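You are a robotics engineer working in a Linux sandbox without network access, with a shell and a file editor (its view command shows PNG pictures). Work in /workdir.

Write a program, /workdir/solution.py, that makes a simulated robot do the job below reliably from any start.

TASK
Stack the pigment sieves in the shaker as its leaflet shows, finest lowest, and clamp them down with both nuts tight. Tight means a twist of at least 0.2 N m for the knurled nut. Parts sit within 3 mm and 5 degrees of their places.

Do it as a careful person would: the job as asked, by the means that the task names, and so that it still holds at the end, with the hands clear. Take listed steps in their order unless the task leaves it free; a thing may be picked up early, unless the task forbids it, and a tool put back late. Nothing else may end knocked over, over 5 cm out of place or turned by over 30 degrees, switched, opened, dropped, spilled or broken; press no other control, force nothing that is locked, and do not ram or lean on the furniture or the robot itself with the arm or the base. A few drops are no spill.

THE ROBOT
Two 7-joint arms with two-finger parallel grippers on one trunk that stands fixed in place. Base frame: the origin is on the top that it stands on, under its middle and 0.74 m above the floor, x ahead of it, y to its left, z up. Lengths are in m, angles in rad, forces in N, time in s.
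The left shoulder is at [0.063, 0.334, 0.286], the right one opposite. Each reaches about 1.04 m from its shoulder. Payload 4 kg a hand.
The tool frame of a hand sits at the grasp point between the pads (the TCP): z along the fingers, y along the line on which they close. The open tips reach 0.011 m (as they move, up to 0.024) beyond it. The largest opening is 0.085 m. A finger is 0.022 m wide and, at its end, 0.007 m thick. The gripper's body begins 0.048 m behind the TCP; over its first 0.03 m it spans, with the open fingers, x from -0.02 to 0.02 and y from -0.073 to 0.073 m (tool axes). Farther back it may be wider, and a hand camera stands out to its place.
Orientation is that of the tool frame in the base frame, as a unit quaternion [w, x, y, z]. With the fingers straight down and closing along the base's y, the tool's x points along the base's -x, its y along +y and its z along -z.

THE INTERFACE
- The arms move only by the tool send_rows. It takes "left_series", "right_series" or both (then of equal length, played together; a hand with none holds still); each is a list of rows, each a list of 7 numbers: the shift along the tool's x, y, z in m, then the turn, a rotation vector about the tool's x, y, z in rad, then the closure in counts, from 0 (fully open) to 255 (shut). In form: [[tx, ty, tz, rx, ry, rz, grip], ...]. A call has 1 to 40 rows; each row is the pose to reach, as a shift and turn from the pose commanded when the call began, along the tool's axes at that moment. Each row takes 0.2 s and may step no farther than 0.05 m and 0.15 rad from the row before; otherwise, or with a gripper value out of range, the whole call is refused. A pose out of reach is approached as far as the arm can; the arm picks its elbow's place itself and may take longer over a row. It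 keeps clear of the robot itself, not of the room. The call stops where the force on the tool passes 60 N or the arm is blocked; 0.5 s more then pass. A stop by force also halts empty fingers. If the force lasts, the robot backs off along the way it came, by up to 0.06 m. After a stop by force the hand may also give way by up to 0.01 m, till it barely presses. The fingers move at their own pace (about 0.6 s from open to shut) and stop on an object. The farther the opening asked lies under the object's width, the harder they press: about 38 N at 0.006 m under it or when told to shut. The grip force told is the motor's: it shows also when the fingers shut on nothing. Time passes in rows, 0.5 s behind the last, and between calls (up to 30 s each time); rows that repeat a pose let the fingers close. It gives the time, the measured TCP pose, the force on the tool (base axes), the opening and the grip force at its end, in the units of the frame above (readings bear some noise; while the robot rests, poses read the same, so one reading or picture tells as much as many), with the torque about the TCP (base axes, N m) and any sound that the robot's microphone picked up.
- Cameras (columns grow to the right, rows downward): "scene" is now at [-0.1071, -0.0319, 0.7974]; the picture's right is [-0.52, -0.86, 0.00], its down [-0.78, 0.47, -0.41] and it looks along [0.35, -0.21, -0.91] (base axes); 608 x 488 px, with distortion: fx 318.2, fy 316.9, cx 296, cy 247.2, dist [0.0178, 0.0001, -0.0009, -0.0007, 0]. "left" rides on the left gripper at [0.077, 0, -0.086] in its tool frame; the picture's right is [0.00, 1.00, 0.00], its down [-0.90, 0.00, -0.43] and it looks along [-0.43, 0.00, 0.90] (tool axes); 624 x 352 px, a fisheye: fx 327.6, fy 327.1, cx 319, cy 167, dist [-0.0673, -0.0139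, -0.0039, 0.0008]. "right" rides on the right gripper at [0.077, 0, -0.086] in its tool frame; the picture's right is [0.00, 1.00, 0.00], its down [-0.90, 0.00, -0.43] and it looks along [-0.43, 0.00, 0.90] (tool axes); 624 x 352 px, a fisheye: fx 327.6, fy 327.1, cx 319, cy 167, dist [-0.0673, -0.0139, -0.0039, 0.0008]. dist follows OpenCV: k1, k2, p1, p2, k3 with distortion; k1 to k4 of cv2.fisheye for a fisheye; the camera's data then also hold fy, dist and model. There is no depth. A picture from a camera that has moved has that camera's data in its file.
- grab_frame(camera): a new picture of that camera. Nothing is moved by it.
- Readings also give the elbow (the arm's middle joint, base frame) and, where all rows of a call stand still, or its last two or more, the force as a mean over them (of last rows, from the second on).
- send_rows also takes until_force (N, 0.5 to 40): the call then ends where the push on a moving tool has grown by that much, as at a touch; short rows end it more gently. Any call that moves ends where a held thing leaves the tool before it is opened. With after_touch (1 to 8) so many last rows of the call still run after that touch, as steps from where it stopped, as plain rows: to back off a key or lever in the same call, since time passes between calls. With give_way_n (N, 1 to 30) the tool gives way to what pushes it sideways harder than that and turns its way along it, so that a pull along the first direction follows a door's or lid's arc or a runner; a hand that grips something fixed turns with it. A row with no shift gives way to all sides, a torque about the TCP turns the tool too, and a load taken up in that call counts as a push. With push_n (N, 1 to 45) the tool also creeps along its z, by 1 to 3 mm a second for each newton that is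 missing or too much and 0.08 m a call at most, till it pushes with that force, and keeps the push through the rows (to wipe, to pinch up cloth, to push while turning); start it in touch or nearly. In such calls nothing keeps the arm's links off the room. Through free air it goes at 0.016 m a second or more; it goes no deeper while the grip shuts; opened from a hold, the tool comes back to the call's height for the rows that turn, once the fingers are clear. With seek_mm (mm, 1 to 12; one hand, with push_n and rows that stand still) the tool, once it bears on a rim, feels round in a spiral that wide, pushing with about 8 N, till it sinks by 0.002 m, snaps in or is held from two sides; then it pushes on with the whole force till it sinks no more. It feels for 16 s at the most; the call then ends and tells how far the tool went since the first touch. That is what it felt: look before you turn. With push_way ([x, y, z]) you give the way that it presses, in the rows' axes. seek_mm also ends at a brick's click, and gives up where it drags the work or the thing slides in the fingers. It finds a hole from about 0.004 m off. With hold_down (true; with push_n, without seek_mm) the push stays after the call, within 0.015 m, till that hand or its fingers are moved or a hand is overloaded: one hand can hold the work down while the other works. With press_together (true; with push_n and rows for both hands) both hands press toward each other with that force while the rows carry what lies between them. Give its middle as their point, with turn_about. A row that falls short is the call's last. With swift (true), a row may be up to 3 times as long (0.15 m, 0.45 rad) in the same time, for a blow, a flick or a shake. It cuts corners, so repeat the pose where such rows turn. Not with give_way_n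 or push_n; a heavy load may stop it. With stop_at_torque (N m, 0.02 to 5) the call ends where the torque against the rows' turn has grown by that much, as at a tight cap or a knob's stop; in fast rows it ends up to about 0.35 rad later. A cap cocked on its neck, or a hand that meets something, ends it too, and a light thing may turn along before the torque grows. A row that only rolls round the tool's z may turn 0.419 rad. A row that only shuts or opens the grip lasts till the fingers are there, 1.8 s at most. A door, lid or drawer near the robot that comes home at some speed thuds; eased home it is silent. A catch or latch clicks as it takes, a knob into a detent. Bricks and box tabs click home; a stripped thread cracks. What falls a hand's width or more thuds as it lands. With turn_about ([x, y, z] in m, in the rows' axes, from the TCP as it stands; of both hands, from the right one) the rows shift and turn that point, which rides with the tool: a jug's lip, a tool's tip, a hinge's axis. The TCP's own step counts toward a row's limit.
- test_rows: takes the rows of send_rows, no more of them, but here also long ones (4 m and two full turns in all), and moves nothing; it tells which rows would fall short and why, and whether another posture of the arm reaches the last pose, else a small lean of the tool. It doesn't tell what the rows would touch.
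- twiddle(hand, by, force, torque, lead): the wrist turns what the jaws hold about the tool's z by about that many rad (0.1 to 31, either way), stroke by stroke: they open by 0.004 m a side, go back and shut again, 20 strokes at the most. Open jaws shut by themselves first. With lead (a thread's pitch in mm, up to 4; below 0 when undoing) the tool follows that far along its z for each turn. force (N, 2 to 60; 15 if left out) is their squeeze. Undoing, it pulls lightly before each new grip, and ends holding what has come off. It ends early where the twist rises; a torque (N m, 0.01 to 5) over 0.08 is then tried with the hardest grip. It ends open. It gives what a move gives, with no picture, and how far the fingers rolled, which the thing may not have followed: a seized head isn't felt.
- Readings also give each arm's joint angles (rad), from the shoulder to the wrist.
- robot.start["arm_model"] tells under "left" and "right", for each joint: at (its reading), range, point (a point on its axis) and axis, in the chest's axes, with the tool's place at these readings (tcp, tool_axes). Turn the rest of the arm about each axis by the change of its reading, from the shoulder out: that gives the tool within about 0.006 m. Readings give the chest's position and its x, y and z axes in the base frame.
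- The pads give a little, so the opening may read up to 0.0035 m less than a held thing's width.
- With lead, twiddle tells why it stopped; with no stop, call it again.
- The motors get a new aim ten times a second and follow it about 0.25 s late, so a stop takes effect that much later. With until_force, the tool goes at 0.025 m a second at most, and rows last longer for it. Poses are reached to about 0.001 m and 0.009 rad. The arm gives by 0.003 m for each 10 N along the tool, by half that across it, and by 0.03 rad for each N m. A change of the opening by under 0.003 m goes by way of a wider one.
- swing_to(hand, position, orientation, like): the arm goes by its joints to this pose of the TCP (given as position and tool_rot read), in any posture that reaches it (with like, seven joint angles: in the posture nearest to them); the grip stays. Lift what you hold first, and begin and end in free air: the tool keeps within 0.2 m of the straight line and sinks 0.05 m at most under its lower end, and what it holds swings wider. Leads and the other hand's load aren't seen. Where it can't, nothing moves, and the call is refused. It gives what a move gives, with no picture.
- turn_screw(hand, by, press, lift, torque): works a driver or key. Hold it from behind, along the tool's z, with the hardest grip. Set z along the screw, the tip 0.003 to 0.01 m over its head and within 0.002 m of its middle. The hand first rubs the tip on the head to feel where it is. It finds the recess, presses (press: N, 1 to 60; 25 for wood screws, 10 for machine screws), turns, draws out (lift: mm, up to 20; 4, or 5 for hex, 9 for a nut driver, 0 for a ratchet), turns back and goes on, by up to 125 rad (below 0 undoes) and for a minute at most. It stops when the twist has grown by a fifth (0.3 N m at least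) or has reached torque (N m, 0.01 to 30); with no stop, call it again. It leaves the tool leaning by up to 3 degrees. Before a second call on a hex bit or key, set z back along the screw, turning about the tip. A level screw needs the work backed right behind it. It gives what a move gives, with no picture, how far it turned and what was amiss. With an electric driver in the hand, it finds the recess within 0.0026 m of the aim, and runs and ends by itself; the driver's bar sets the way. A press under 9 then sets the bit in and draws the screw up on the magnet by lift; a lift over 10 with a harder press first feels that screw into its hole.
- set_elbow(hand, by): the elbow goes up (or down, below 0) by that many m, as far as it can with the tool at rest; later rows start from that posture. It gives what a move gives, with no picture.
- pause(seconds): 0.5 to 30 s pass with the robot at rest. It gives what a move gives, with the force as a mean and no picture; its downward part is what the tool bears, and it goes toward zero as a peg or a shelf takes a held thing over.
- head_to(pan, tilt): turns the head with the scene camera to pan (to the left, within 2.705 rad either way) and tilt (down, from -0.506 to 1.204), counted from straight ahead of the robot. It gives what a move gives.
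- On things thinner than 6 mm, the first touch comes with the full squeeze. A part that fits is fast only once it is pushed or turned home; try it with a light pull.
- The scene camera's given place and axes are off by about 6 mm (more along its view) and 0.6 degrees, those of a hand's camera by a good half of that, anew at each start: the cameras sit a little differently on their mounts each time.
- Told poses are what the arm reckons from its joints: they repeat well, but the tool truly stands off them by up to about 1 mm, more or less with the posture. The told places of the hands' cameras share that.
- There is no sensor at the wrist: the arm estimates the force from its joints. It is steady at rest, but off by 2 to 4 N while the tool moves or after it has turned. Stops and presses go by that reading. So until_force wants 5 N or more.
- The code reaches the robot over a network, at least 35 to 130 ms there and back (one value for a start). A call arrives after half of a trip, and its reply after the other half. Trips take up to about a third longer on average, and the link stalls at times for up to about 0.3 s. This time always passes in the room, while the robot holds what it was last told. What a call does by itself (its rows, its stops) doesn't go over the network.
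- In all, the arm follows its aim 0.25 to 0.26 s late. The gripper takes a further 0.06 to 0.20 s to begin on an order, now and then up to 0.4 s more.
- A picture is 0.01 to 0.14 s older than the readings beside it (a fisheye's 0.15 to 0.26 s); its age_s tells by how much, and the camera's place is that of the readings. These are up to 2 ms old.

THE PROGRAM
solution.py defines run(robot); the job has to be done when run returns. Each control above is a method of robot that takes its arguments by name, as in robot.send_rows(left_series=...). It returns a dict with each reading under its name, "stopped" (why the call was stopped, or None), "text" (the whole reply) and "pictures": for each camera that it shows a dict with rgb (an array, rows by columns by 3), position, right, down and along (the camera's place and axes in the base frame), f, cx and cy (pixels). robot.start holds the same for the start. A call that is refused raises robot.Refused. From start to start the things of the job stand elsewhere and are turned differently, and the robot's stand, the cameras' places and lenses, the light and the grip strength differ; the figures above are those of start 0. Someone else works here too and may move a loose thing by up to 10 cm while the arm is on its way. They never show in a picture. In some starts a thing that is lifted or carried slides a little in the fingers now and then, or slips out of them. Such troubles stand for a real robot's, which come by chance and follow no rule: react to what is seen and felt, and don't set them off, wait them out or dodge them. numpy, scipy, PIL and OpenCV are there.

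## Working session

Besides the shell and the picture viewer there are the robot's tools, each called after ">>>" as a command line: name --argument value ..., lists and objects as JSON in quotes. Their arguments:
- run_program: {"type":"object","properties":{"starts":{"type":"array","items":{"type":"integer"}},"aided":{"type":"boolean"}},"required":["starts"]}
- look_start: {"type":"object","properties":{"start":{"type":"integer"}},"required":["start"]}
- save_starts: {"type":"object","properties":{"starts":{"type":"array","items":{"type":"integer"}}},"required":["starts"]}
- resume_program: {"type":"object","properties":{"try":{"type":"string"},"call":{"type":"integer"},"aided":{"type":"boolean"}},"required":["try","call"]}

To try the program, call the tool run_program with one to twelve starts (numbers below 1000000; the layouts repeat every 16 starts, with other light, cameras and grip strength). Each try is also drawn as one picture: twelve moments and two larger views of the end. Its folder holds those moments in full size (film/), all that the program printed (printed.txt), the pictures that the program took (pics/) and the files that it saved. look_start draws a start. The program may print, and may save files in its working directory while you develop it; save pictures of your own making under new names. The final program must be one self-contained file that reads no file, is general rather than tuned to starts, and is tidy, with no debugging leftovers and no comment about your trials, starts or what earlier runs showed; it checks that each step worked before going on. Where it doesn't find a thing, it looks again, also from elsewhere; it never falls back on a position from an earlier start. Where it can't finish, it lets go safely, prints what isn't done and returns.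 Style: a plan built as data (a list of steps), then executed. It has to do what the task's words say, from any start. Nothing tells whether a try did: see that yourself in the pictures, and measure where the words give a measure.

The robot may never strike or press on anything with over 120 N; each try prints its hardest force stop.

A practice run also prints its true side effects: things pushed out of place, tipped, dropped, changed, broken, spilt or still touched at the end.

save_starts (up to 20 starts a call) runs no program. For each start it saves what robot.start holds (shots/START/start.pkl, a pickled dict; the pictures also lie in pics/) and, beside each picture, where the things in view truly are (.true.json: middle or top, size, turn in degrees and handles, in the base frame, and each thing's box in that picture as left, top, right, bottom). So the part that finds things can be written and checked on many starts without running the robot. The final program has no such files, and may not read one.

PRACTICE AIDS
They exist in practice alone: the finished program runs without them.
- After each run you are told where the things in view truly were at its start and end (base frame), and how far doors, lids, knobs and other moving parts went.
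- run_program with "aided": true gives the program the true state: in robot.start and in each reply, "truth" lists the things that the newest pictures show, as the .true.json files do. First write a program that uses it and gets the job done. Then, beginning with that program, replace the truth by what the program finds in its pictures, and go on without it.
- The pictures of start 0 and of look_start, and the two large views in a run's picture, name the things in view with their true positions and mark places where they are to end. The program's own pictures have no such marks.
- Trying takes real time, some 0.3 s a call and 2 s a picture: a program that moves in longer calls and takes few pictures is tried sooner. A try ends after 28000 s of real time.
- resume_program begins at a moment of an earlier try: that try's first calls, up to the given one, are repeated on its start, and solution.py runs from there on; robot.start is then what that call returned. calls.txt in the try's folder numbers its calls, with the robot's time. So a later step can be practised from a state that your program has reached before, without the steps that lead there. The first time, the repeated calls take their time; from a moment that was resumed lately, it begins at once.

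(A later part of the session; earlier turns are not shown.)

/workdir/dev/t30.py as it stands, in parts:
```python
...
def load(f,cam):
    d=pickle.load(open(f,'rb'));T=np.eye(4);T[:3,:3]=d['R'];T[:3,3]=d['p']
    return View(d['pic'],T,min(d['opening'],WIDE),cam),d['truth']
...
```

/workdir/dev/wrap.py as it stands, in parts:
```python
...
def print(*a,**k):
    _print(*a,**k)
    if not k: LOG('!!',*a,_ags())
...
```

View /workdir/runs/035_start120/film.png

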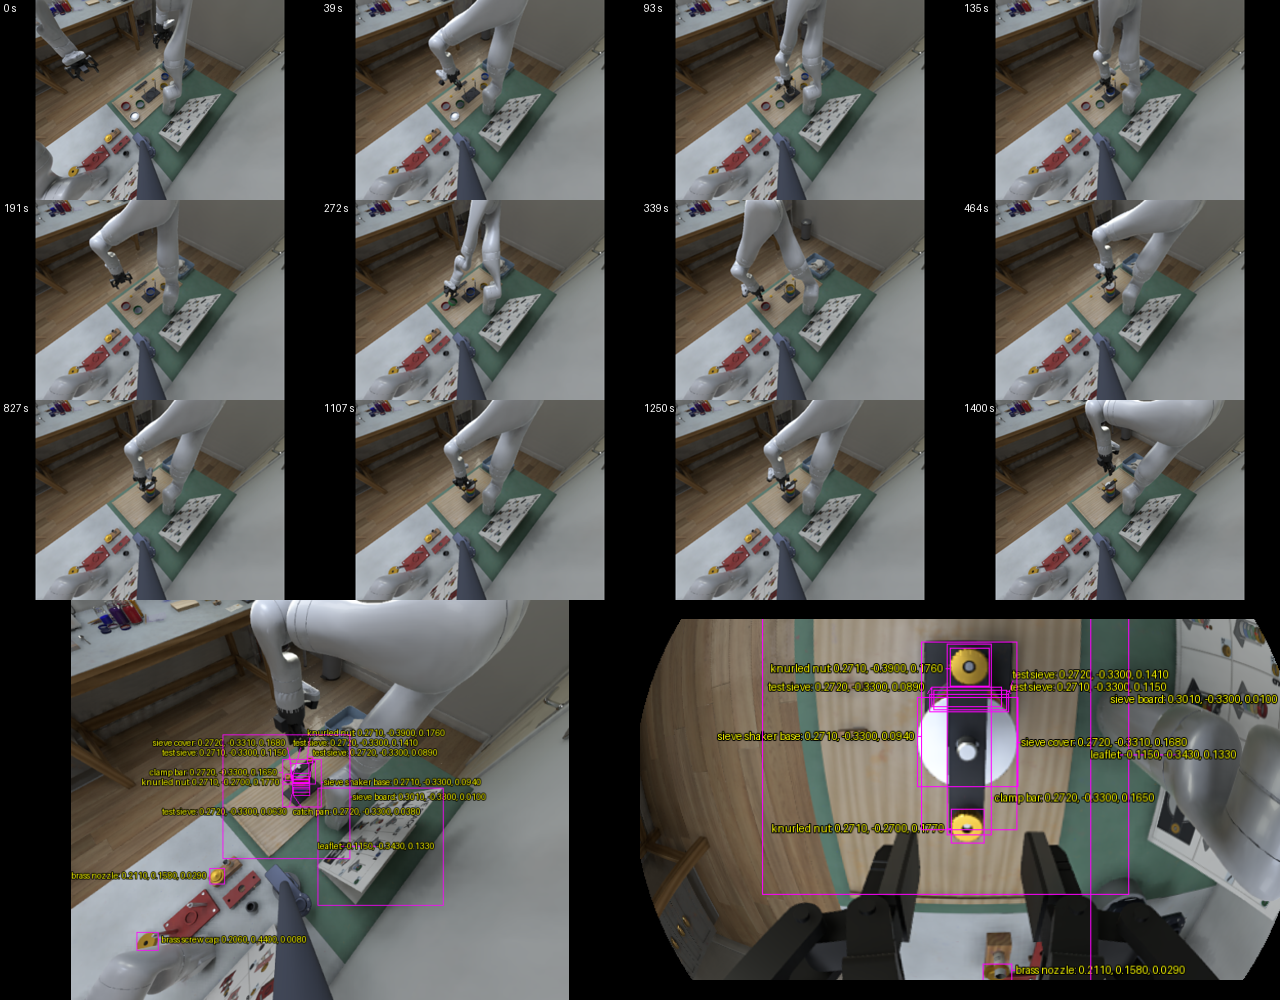

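```bash
cd /workdir; for s in 112 114 115 116 119 120; do echo "=== $s"; cat runs/035_start$s/printed.txt; done; for s in 110 111 113 117 118 121; do echo "=== $s"; cat runs/035_start$s/printed.txt; done; cmp solution.py runs/035_start120/solution.py && echo same
```

```text
=== 112
Could not screw on the second nut: the fingers missed the second nut.
The sieves are stacked and clamped.
=== 114
Could not fit the 125 um sieve: the 125 um sieve does not sit right in the fingers.
The sieves are stacked and clamped.
=== 115
Could not fit the clamp bar: it slipped out of the fingers.
The sieves are stacked and clamped.
=== 116
Could not fit the 125 um sieve: the 125 um sieve does not sit right in the fingers.
Could not fit the 1000 um sieve: it slipped out of the fingers.
The sieves are stacked and clamped.
=== 119
Could not fit the 500 um sieve: the fingers met something.
The sieves are stacked and clamped.
=== 120
Could not fit the 250 um sieve: the fingers missed the 250 um sieve.
Could not fit the 250 um sieve: it slipped out of the fingers.
Could not fit the cover: it slipped out of the fingers.
The sieves are stacked and clamped.
=== 110
The sieves are stacked and clamped.
=== 111
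The sieves are stacked and clamped.
=== 113
The sieves are stacked and clamped.
=== 117
The sieves are stacked and clamped.
=== 118
The sieves are stacked and clamped.
=== 121
The sieves are stacked and clamped.
same
```

```bash
cd /workdir; ls; ls shots | head -50; ls dev | head -100; f=$(ls shots/*/pics/*scene*.true.json | head -1); echo $f; python3 -c "
import json,sys
d=json.load(open('$f'))
print(json.dumps(d)[:3500])
"; sed -n 120,200p solution.py
```

```text
dev
pics
runs
shots
solution.py
start0
v
0
1
10
11
12
13
14
15
16
17
18
19
2
20
21
22
23
24
25
26
27
28
29
3
30
31
32
33
34
35
36
37
38
39
4
40
41
42
43
44
45
46
47
48
49
5
50
51
52
53
ba0.py
ba1.py
bak1
bak2
bak3
bak4
bak5
bak6
crop.py
cv.py
ed.py
ev.py
final_032.py
gr.py
ins.py
kin.py
lg.sh
lib0.py
m0.npy
m0b.npy
mk.sh
mont.py
n102.png
n106.png
p1_geo.py
p2_vis.py
p3_arm.py
p4_bench.py
p5_job.py
q10.py
q3.py
q5.py
q6.py
q7.py
q8.py
q9.py
ref.pkl
sl.sh
st.py
t1.py
t10.py
t11.py
t12.py
t13.py
t14.py
t15.py
t16.py
t17.py
t18.py
t19.py
t2.py
t20.py
t21.py
t22.py
t3.py
t30.py
t31.py
t32.py
t33.py
t34.py
t35.py
t36.py
t37.py
t38.py
t39.py
t4.py
t40.py
t41.py
t5.py
t6.py
t7.py
t8.py
t8r.py
t9.py
tw.py
vis0.py
vt.py
wrap.py
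x1.py
x_cfg.py
x_drop.py
x_move.py
x_notw.py
x_probe.py
x_prop.py
x_pull.py
x_stop.py
x_tq.py
shots/0/pics/000_scene.true.json
{"time_s": 0.0, "things": [{"name": "catch pan", "centre": [0.206, -0.085, 0.026], "size": [0.076, 0.076, 0.034], "yaw": 90.0, "tilt": 0, "foot_top_z": [0.009, 0.043], "box": [239, 252, 270, 282]}, {"name": "test sieve", "centre": [0.321, -0.575, 0.026], "size": [0.076, 0.076, 0.034], "yaw": 112.0, "tilt": 0, "foot_top_z": [0.009, 0.043], "box": [366, 144, 393, 170]}, {"name": "test sieve", "centre": [0.261, -0.19, 0.026], "size": [0.076, 0.076, 0.034], "yaw": 77.0, "tilt": 0, "foot_top_z": [0.009, 0.043], "box": [264, 218, 293, 246]}, {"name": "test sieve", "centre": [0.241, -0.475, 0.026], "size": [0.076, 0.076, 0.034], "yaw": 103.0, "tilt": 0, "foot_top_z": [0.009, 0.043], "box": [354, 177, 382, 204]}, {"name": "test sieve", "centre": [0.336, -0.09, 0.026], "size": [0.076, 0.076, 0.034], "yaw": 68.0, "tilt": 0, "foot_top_z": [0.009, 0.043], "box": [218, 214, 248, 243]}, {"name": "sieve cover", "centre": [0.201, -0.575, 0.026], "size": [0.076, 0.076, 0.034], "yaw": 90.0, "tilt": 0, "foot_top_z": [0.009, 0.043], "box": [389, 177, 408, 191]}, {"name": "clamp bar", "centre": [0.416, -0.33, 0.023], "size": [0.15, 0.028, 0.008], "yaw": 90.0, "tilt": 0, "foot_top_z": [0.019, 0.027], "box": [269, 157, 316, 187]}, {"name": "knurled nut", "centre": [0.391, -0.474, 0.017], "size": [0.026, 0.026, 0.015], "yaw": -90.0, "tilt": 0, "foot_top_z": [0.009, 0.024], "box": [334, 154, 342, 162]}, {"name": "knurled nut", "centre": [0.391, -0.186, 0.017], "size": [0.026, 0.026, 0.015], "yaw": -90.0, "tilt": 0, "foot_top_z": [0.009, 0.024], "box": [251, 196, 260, 205]}, {"name": "painting t-shirt", "centre": [0.312, -0.774, 0.038], "corners": [[0.426, -0.724, 0.015],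 [0.37, -0.678, 0.04], [0.214, -0.844, 0.008], [0.258, -0.873, 0.011]], "top_z": 0.121, "own_corners": [[0.32, -0.854, 0.006], [0.309, -0.782, 0.005], [0.41, -0.725, 0.005], [0.236, -0.829, 0.005]], "lies_open": 0.2, "neck": [0.336, -0.686, 0.012], "box": [440, 112, 468, 158]}, {"name": "basket", "centre": [0.321, -0.778, 0.035], "size": [0.28, 0.22, 0.07], "yaw": 0.0, "tilt": 0, "foot_top_z": [0.0, 0.07], "box": [376, 100, 493, 177]}, {"name": "sieve shaker base", "centre": [0.271, -0.33, 0.094], "size": [0.16, 0.1, 0.169], "yaw": 90.0, "tilt": 0, "foot_top_z": [0.009, 0.179], "box": [287, 162, 352, 235]}, {"name": "sieve board", "centre": [0.301, -0.33, 0.01], "size": [0.62, 0.33, 0.019], "yaw": 90.0, "tilt": 0, "foot_top_z": [0.0, 0.019], "box": [192, 122, 435, 305]}, {"name": "empty paint tube", "centre": [0.211, 0.098, 0.045], "size": [0.02, 0.02, 0.082], "yaw": 90.0, "tilt": 0, "foot_top_z": [0.004, 0.086], "box": [176, 292, 192, 306]}]}
COLOURS = {
    "dark": (lambda r, g, b: -np.exp((r + g) / 4), 0.07),
    "steel": (lambda r, g, b: b - r + 0.6 * np.exp(r), 0.06),
    "blue": (lambda r, g, b: 1 - np.exp(np.maximum(r, g) - b), 0.18),
    "green": (lambda r, g, b: 1 - np.exp(0.7 * r + 0.3 * b - g), 0.12),
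    "yellow": (lambda r, g, b: 1 - np.exp(b - np.minimum(r, g)), 0.14),
    "red": (lambda r, g, b: 1 - np.exp(g - r), 0.14),
}
PURITY = {"blue": 0.22, "green": 0.17, "yellow": 0.28, "red": 0.25}    # the least measure on the thing itself

# An edge that shows in pictures: the "hull" round some solids, the "flank" of that hull which faces
# the picture's middle, the nearer "mouth" of one solid, or the "window" that can be seen through
# from the top of the first to the bottom of the last.
Edge = namedtuple("Edge", "form colour solids")


class Shape(namedtuple("Shape", "kind solids edges")):
    def heights(self, place):
        """The heights of the shape's corners at this pose."""
        return apply(place, np.vstack([solid.corners() for solid in self.solids]))[:, 2]


WALL, FOOT = Prism(0.007, 0.034, 0.0379), Prism(0, 0.007, 0.0345)
BORE, MESH = Prism(0.008, 0.034, 0.036), Prism(0.008, 0.008, 0.031)
PLATE = Prism(0, 0.012, 0.003, hx=0.077, hy=0.047)
SEAT = Prism(0.012, 0.018, 0.041)
POSTS = [Prism(0.012, POST_TOP, 0.004, x=x) for x in (-POST_X, POST_X)]
FLANGE, KNOB = Prism(0.007, 0.0093, 0.0378), Prism(0.0093, 0.034, 0.007)
BEAM = Prism(0.0006, 0.0074, hx=0.075, hy=0.014)
KNURL, COLLAR, THREAD = Prism(0.005, 0.015, 0.0127), Prism(0, 0.005, 0.0076), Prism(0, 0.015, 0.004)

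SHAKER = Shape("shaker", [PLATE, SEAT, *POSTS], [Edge("hull", "dark", PLATE.bevelled(0.003, 0.0022))])
PAN = Shape("ring", [WALL, FOOT], [Edge("mouth", "steel", [WALL])])
COVER = Shape("cover", [FLANGE, KNOB, FOOT], [Edge("mouth", "steel", [FLANGE])])
BAR = Shape("bar", [BEAM], [Edge("hull", "dark", [BEAM])])
NUT = Shape("nut", [KNURL, COLLAR], [Edge("hull", "yellow", [*KNURL.bevelled(1.2 * MM, 1.2 * MM), COLLAR]),
                                     Edge("mouth", "dark", [THREAD])])


def sieve(colour):
    edges = [Edge("hull", colour, [WALL, FOOT]), Edge("window", colour, [BORE, MESH])]
    return Shape("ring", [WALL, FOOT], edges)


@dataclass(eq=False)
class Part:
    """A part of the kit. Its frame is at the middle of its underside, with its front toward -y."""

    name: str
    shape: Shape
    seat: tuple = (0, 0, 0)     # its place in the shaker's frame
    entry: float = 0            # how far it sinks into that place from where it could first catch


BASE = Part("shaker", SHAKER)
SIEVES = [Part("125 um sieve", sieve("blue"), (0, 0, 0.038), 0.008),
          Part("250 um sieve", sieve("green"), (0, 0, 0.064), 0.008),
          Part("500 um sieve", sieve("yellow"), (0, 0, 0.090), 0.008),
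          Part("1000 um sieve", sieve("red"), (0, 0, 0.116), 0.008)]
RINGS = [Part("catch pan", PAN, (0, 0, 0.012), 0.006), *SIEVES]
LID = Part("cover", COVER, (0, 0, 0.143), 0.007)
CLAMP = Part("clamp bar", BAR, (0, 0, 0.153), 0.024)
NUTS = [Part("first nut", NUT, (-POST_X, 0, 0.1675), 0.002), Part("second nut", NUT, (POST_X, 0, 0.1675), 0.002)]
STACK = [*RINGS, LID, CLAMP]


# ---------------------------------------------------------------------------------- the hand

# The outline of the open finger pads in the tool frame.
PADS = Shape("pads", [], [Edge("flank", "dark", [Prism(-0.022, 0.0105, hx=0.0097, hy=0.00415, x=-0.0009, y=y)])
                          for y in (-0.04665, 0.04665)])

# The gripper's body, its camera, the box opposite to it and the wrist, in the tool frame.
HAND_BODY = [Prism(-0.31, -0.07, 0.042), Prism(-0.13, -0.072, hx=0.03, hy=0.021, x=0.067),
             Prism(-0.125, -0.085, hx=0.013, hy=0.02, x=-0.045), Prism(-0.22, -0.14, hx=0.066, hy=0.047, x=0.019)]


def finger_tip(opening):
    """How far the finger tips reach beyond the TCP."""
    return 0.024 - 0.057 * (1 - np.sqrt(1 - (opening / 0.114 - 0.094) ** 2))
```

```bash
cd /workdir; ls v | head -80; ls -t v | wc -l; ls v | grep -i -E "leaf|lf" ; ls runs | head -20; ls runs/035_start120/film
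```

```text
a.png
b.png
l.txt
leaf.png
m0.png
m1.png
m2.png
m3.png
8
leaf.png
002_start0
003_start0
004_start0
005_start0
006_start0
007_start0
008_start0
011_start19
011_start25
011_start27
011_start39
011_start42
011_start43
011_start49
011_start58
012_start19
012_start27
012_start39
012_start4
012_start43
00_0s.png
01_39s.png
02_93s.png
03_135s.png
04_191s.png
05_272s.png
06_339s.png
07_464s.png
08_827s.png
09_1107s.png
10_1250s.png
11_1400s.png
```

View /workdir/v/leaf.png

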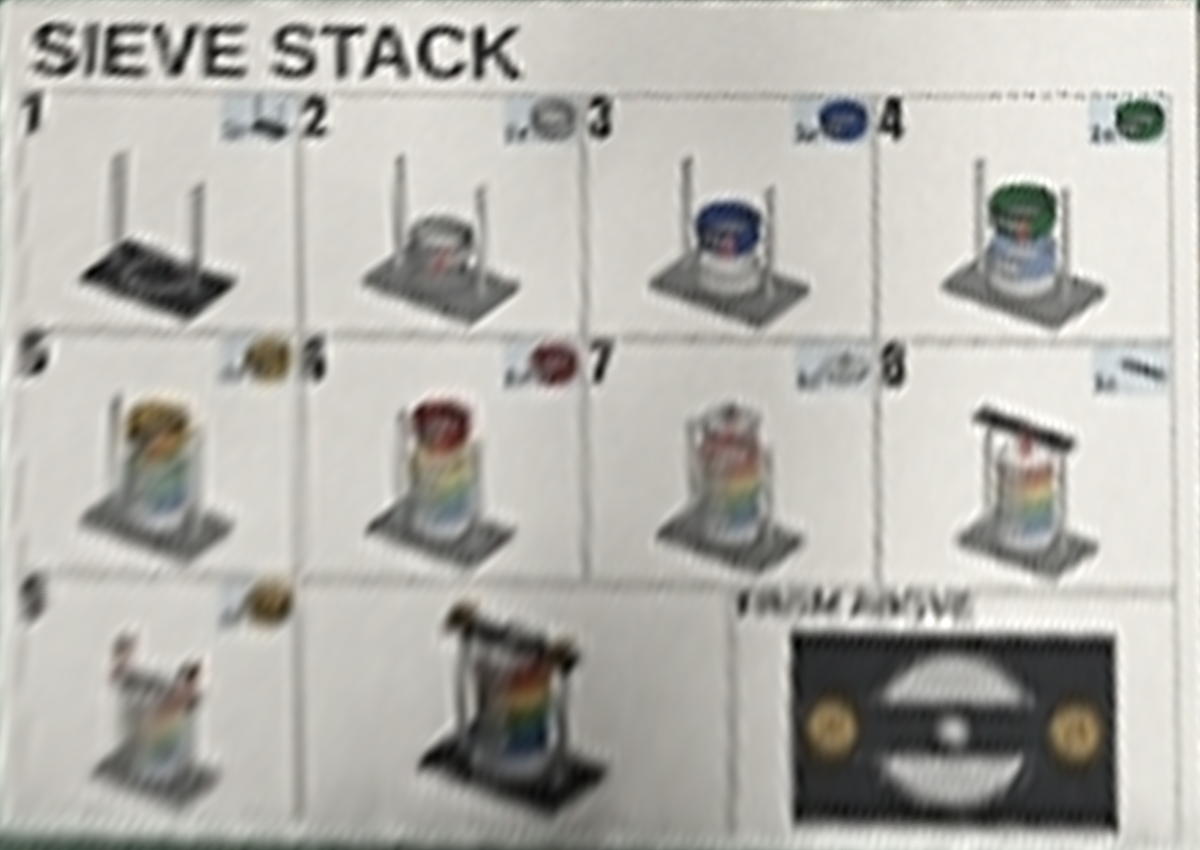

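```bash
cd /workdir; cat > /tmp/lf.py <<'EOF'
import json, cv2, numpy as np, glob
from PIL import Image
tiles=[]
for s in range(16):
    p=f'shots/{s}/pics/000_scene.png'
    t=json.load(open(p.replace('.png','.true.json')))
    L=[x for x in t['things'] if x['name']=='leaflet']
    im=cv2.imread(p)
    if L:
        l,tp,r,b=L[0]['box']
        print(s,L[0]['centre'],L[0]['box'])
        c=im[max(tp-5,0):b+5,max(l-5,0):r+5]
    else:
        print(s,'none'); c=im
    c=cv2.resize(c,(400,330),interpolation=cv2.INTER_CUBIC)
    cv2.putText(c,str(s),(5,20),0,0.7,(0,255,255),2)
    tiles.append(c)
cv2.imwrite('v/leaf16.png',np.vstack([np.hstack(tiles[i:i+4]) for i in range(0,16,4)]))
EOF
python3 /tmp/lf.py
```

```text
0 none
1 none
2 none
3 none
4 none
5 none
6 none
7 none
8 none
9 none
10 none
11 none
12 none
13 none
14 none
15 none
```

```bash
cd /workdir; cat > /tmp/lf.py <<'EOF'
import cv2, numpy as np, glob
tiles=[];ends=[]
for s in range(110,122):
    fs=sorted(glob.glob(f'runs/035_start{s}/film/*.png'))
    im=cv2.imread(fs[0])
    h,w=im.shape[:2]
    c=im[int(.5*h):int(.82*h),int(.45*w):int(.8*w)]
    c=cv2.resize(c,None,fx=400/c.shape[1],fy=400/c.shape[1],interpolation=cv2.INTER_CUBIC)
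    cv2.putText(c,str(s),(5,20),0,0.7,(0,255,255),2)
    tiles.append(c)
    e=cv2.imread(f'runs/035_start{s}/film.png')[618:982,740:1200].copy()
    cv2.putText(e,str(s),(5,20),0,0.7,(255,255,255),2)
    ends.append(e)
print(im.shape)
cv2.imwrite('v/leaf12.png',np.vstack([np.hstack(tiles[i:i+4]) for i in range(0,12,4)]))
cv2.imwrite('v/ends12.png',np.vstack([np.hstack(ends[i:i+4]) for i in range(0,12,4)]))
EOF
python3 /tmp/lf.py
```

```text
(400, 640, 3)
```

View /workdir/v/leaf12.png

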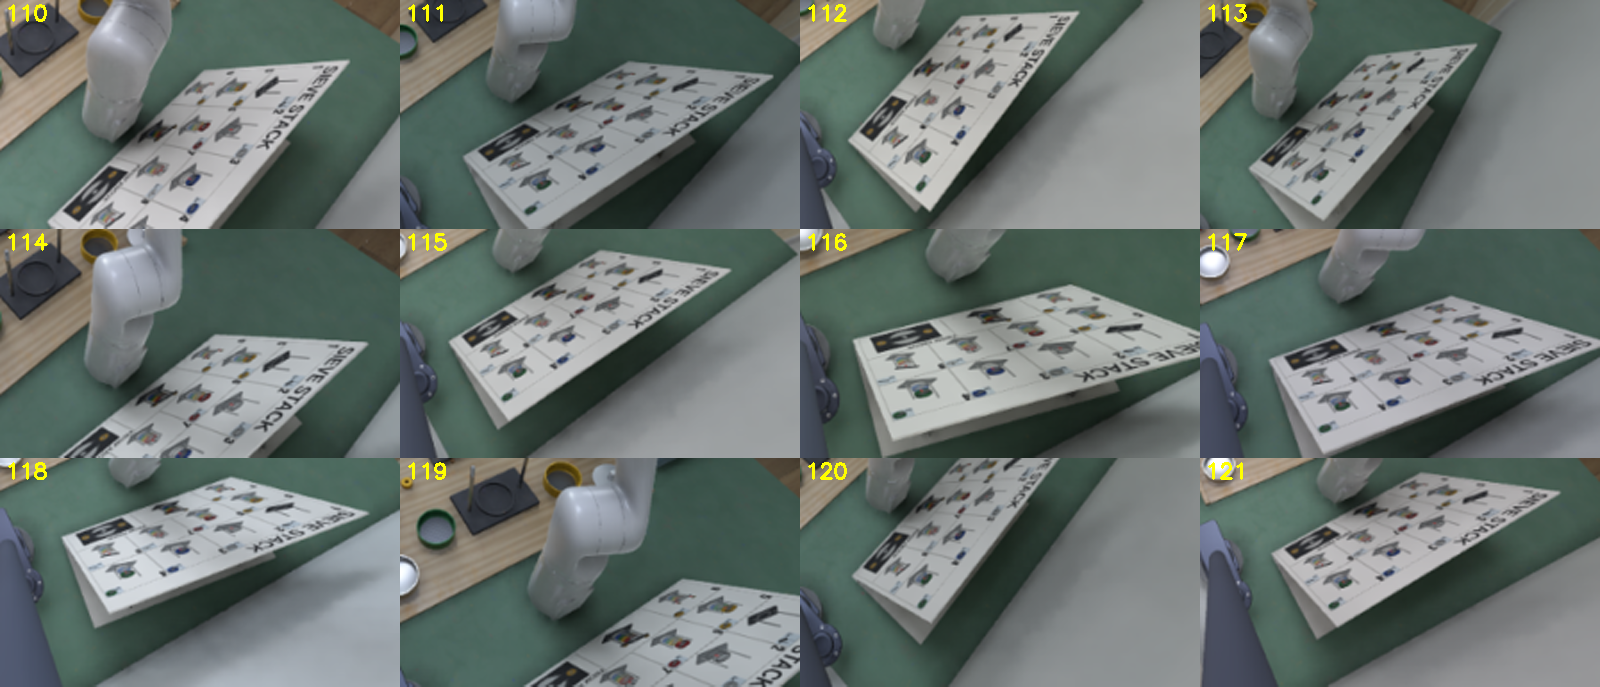

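View /workdir/v/ends12.png

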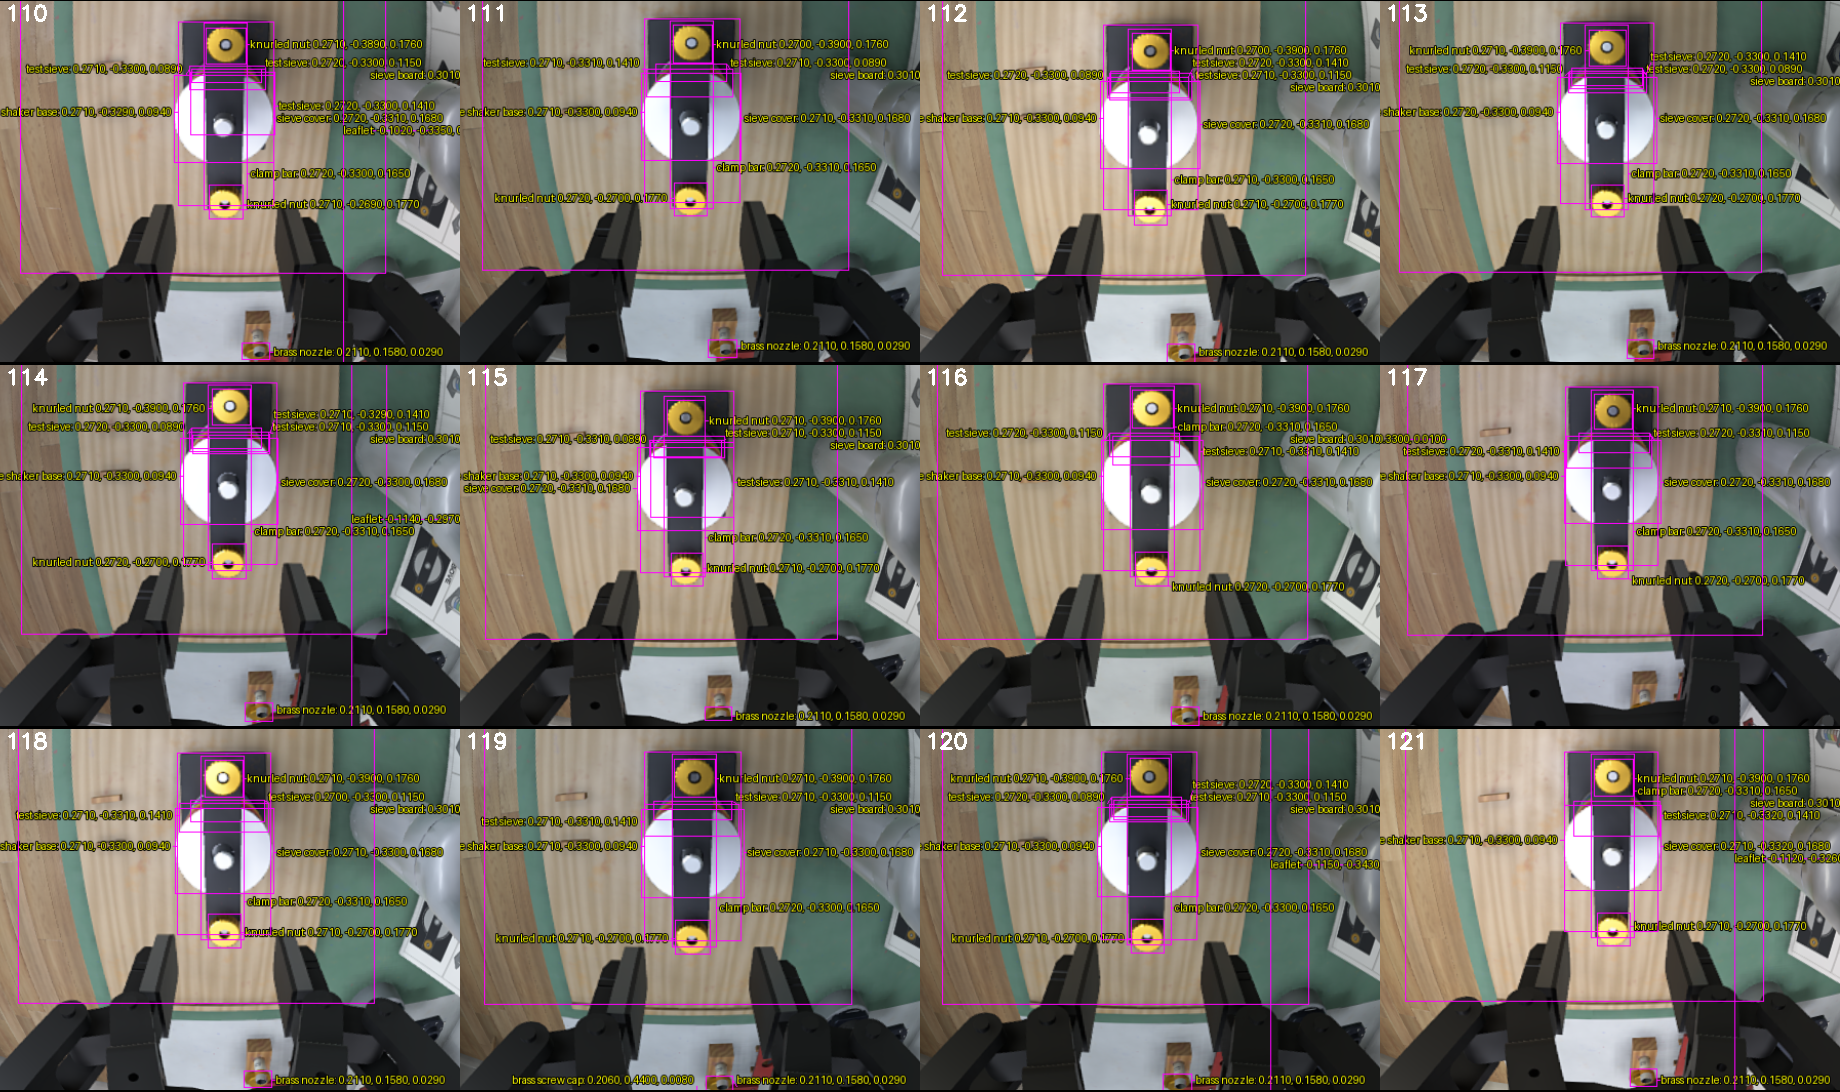

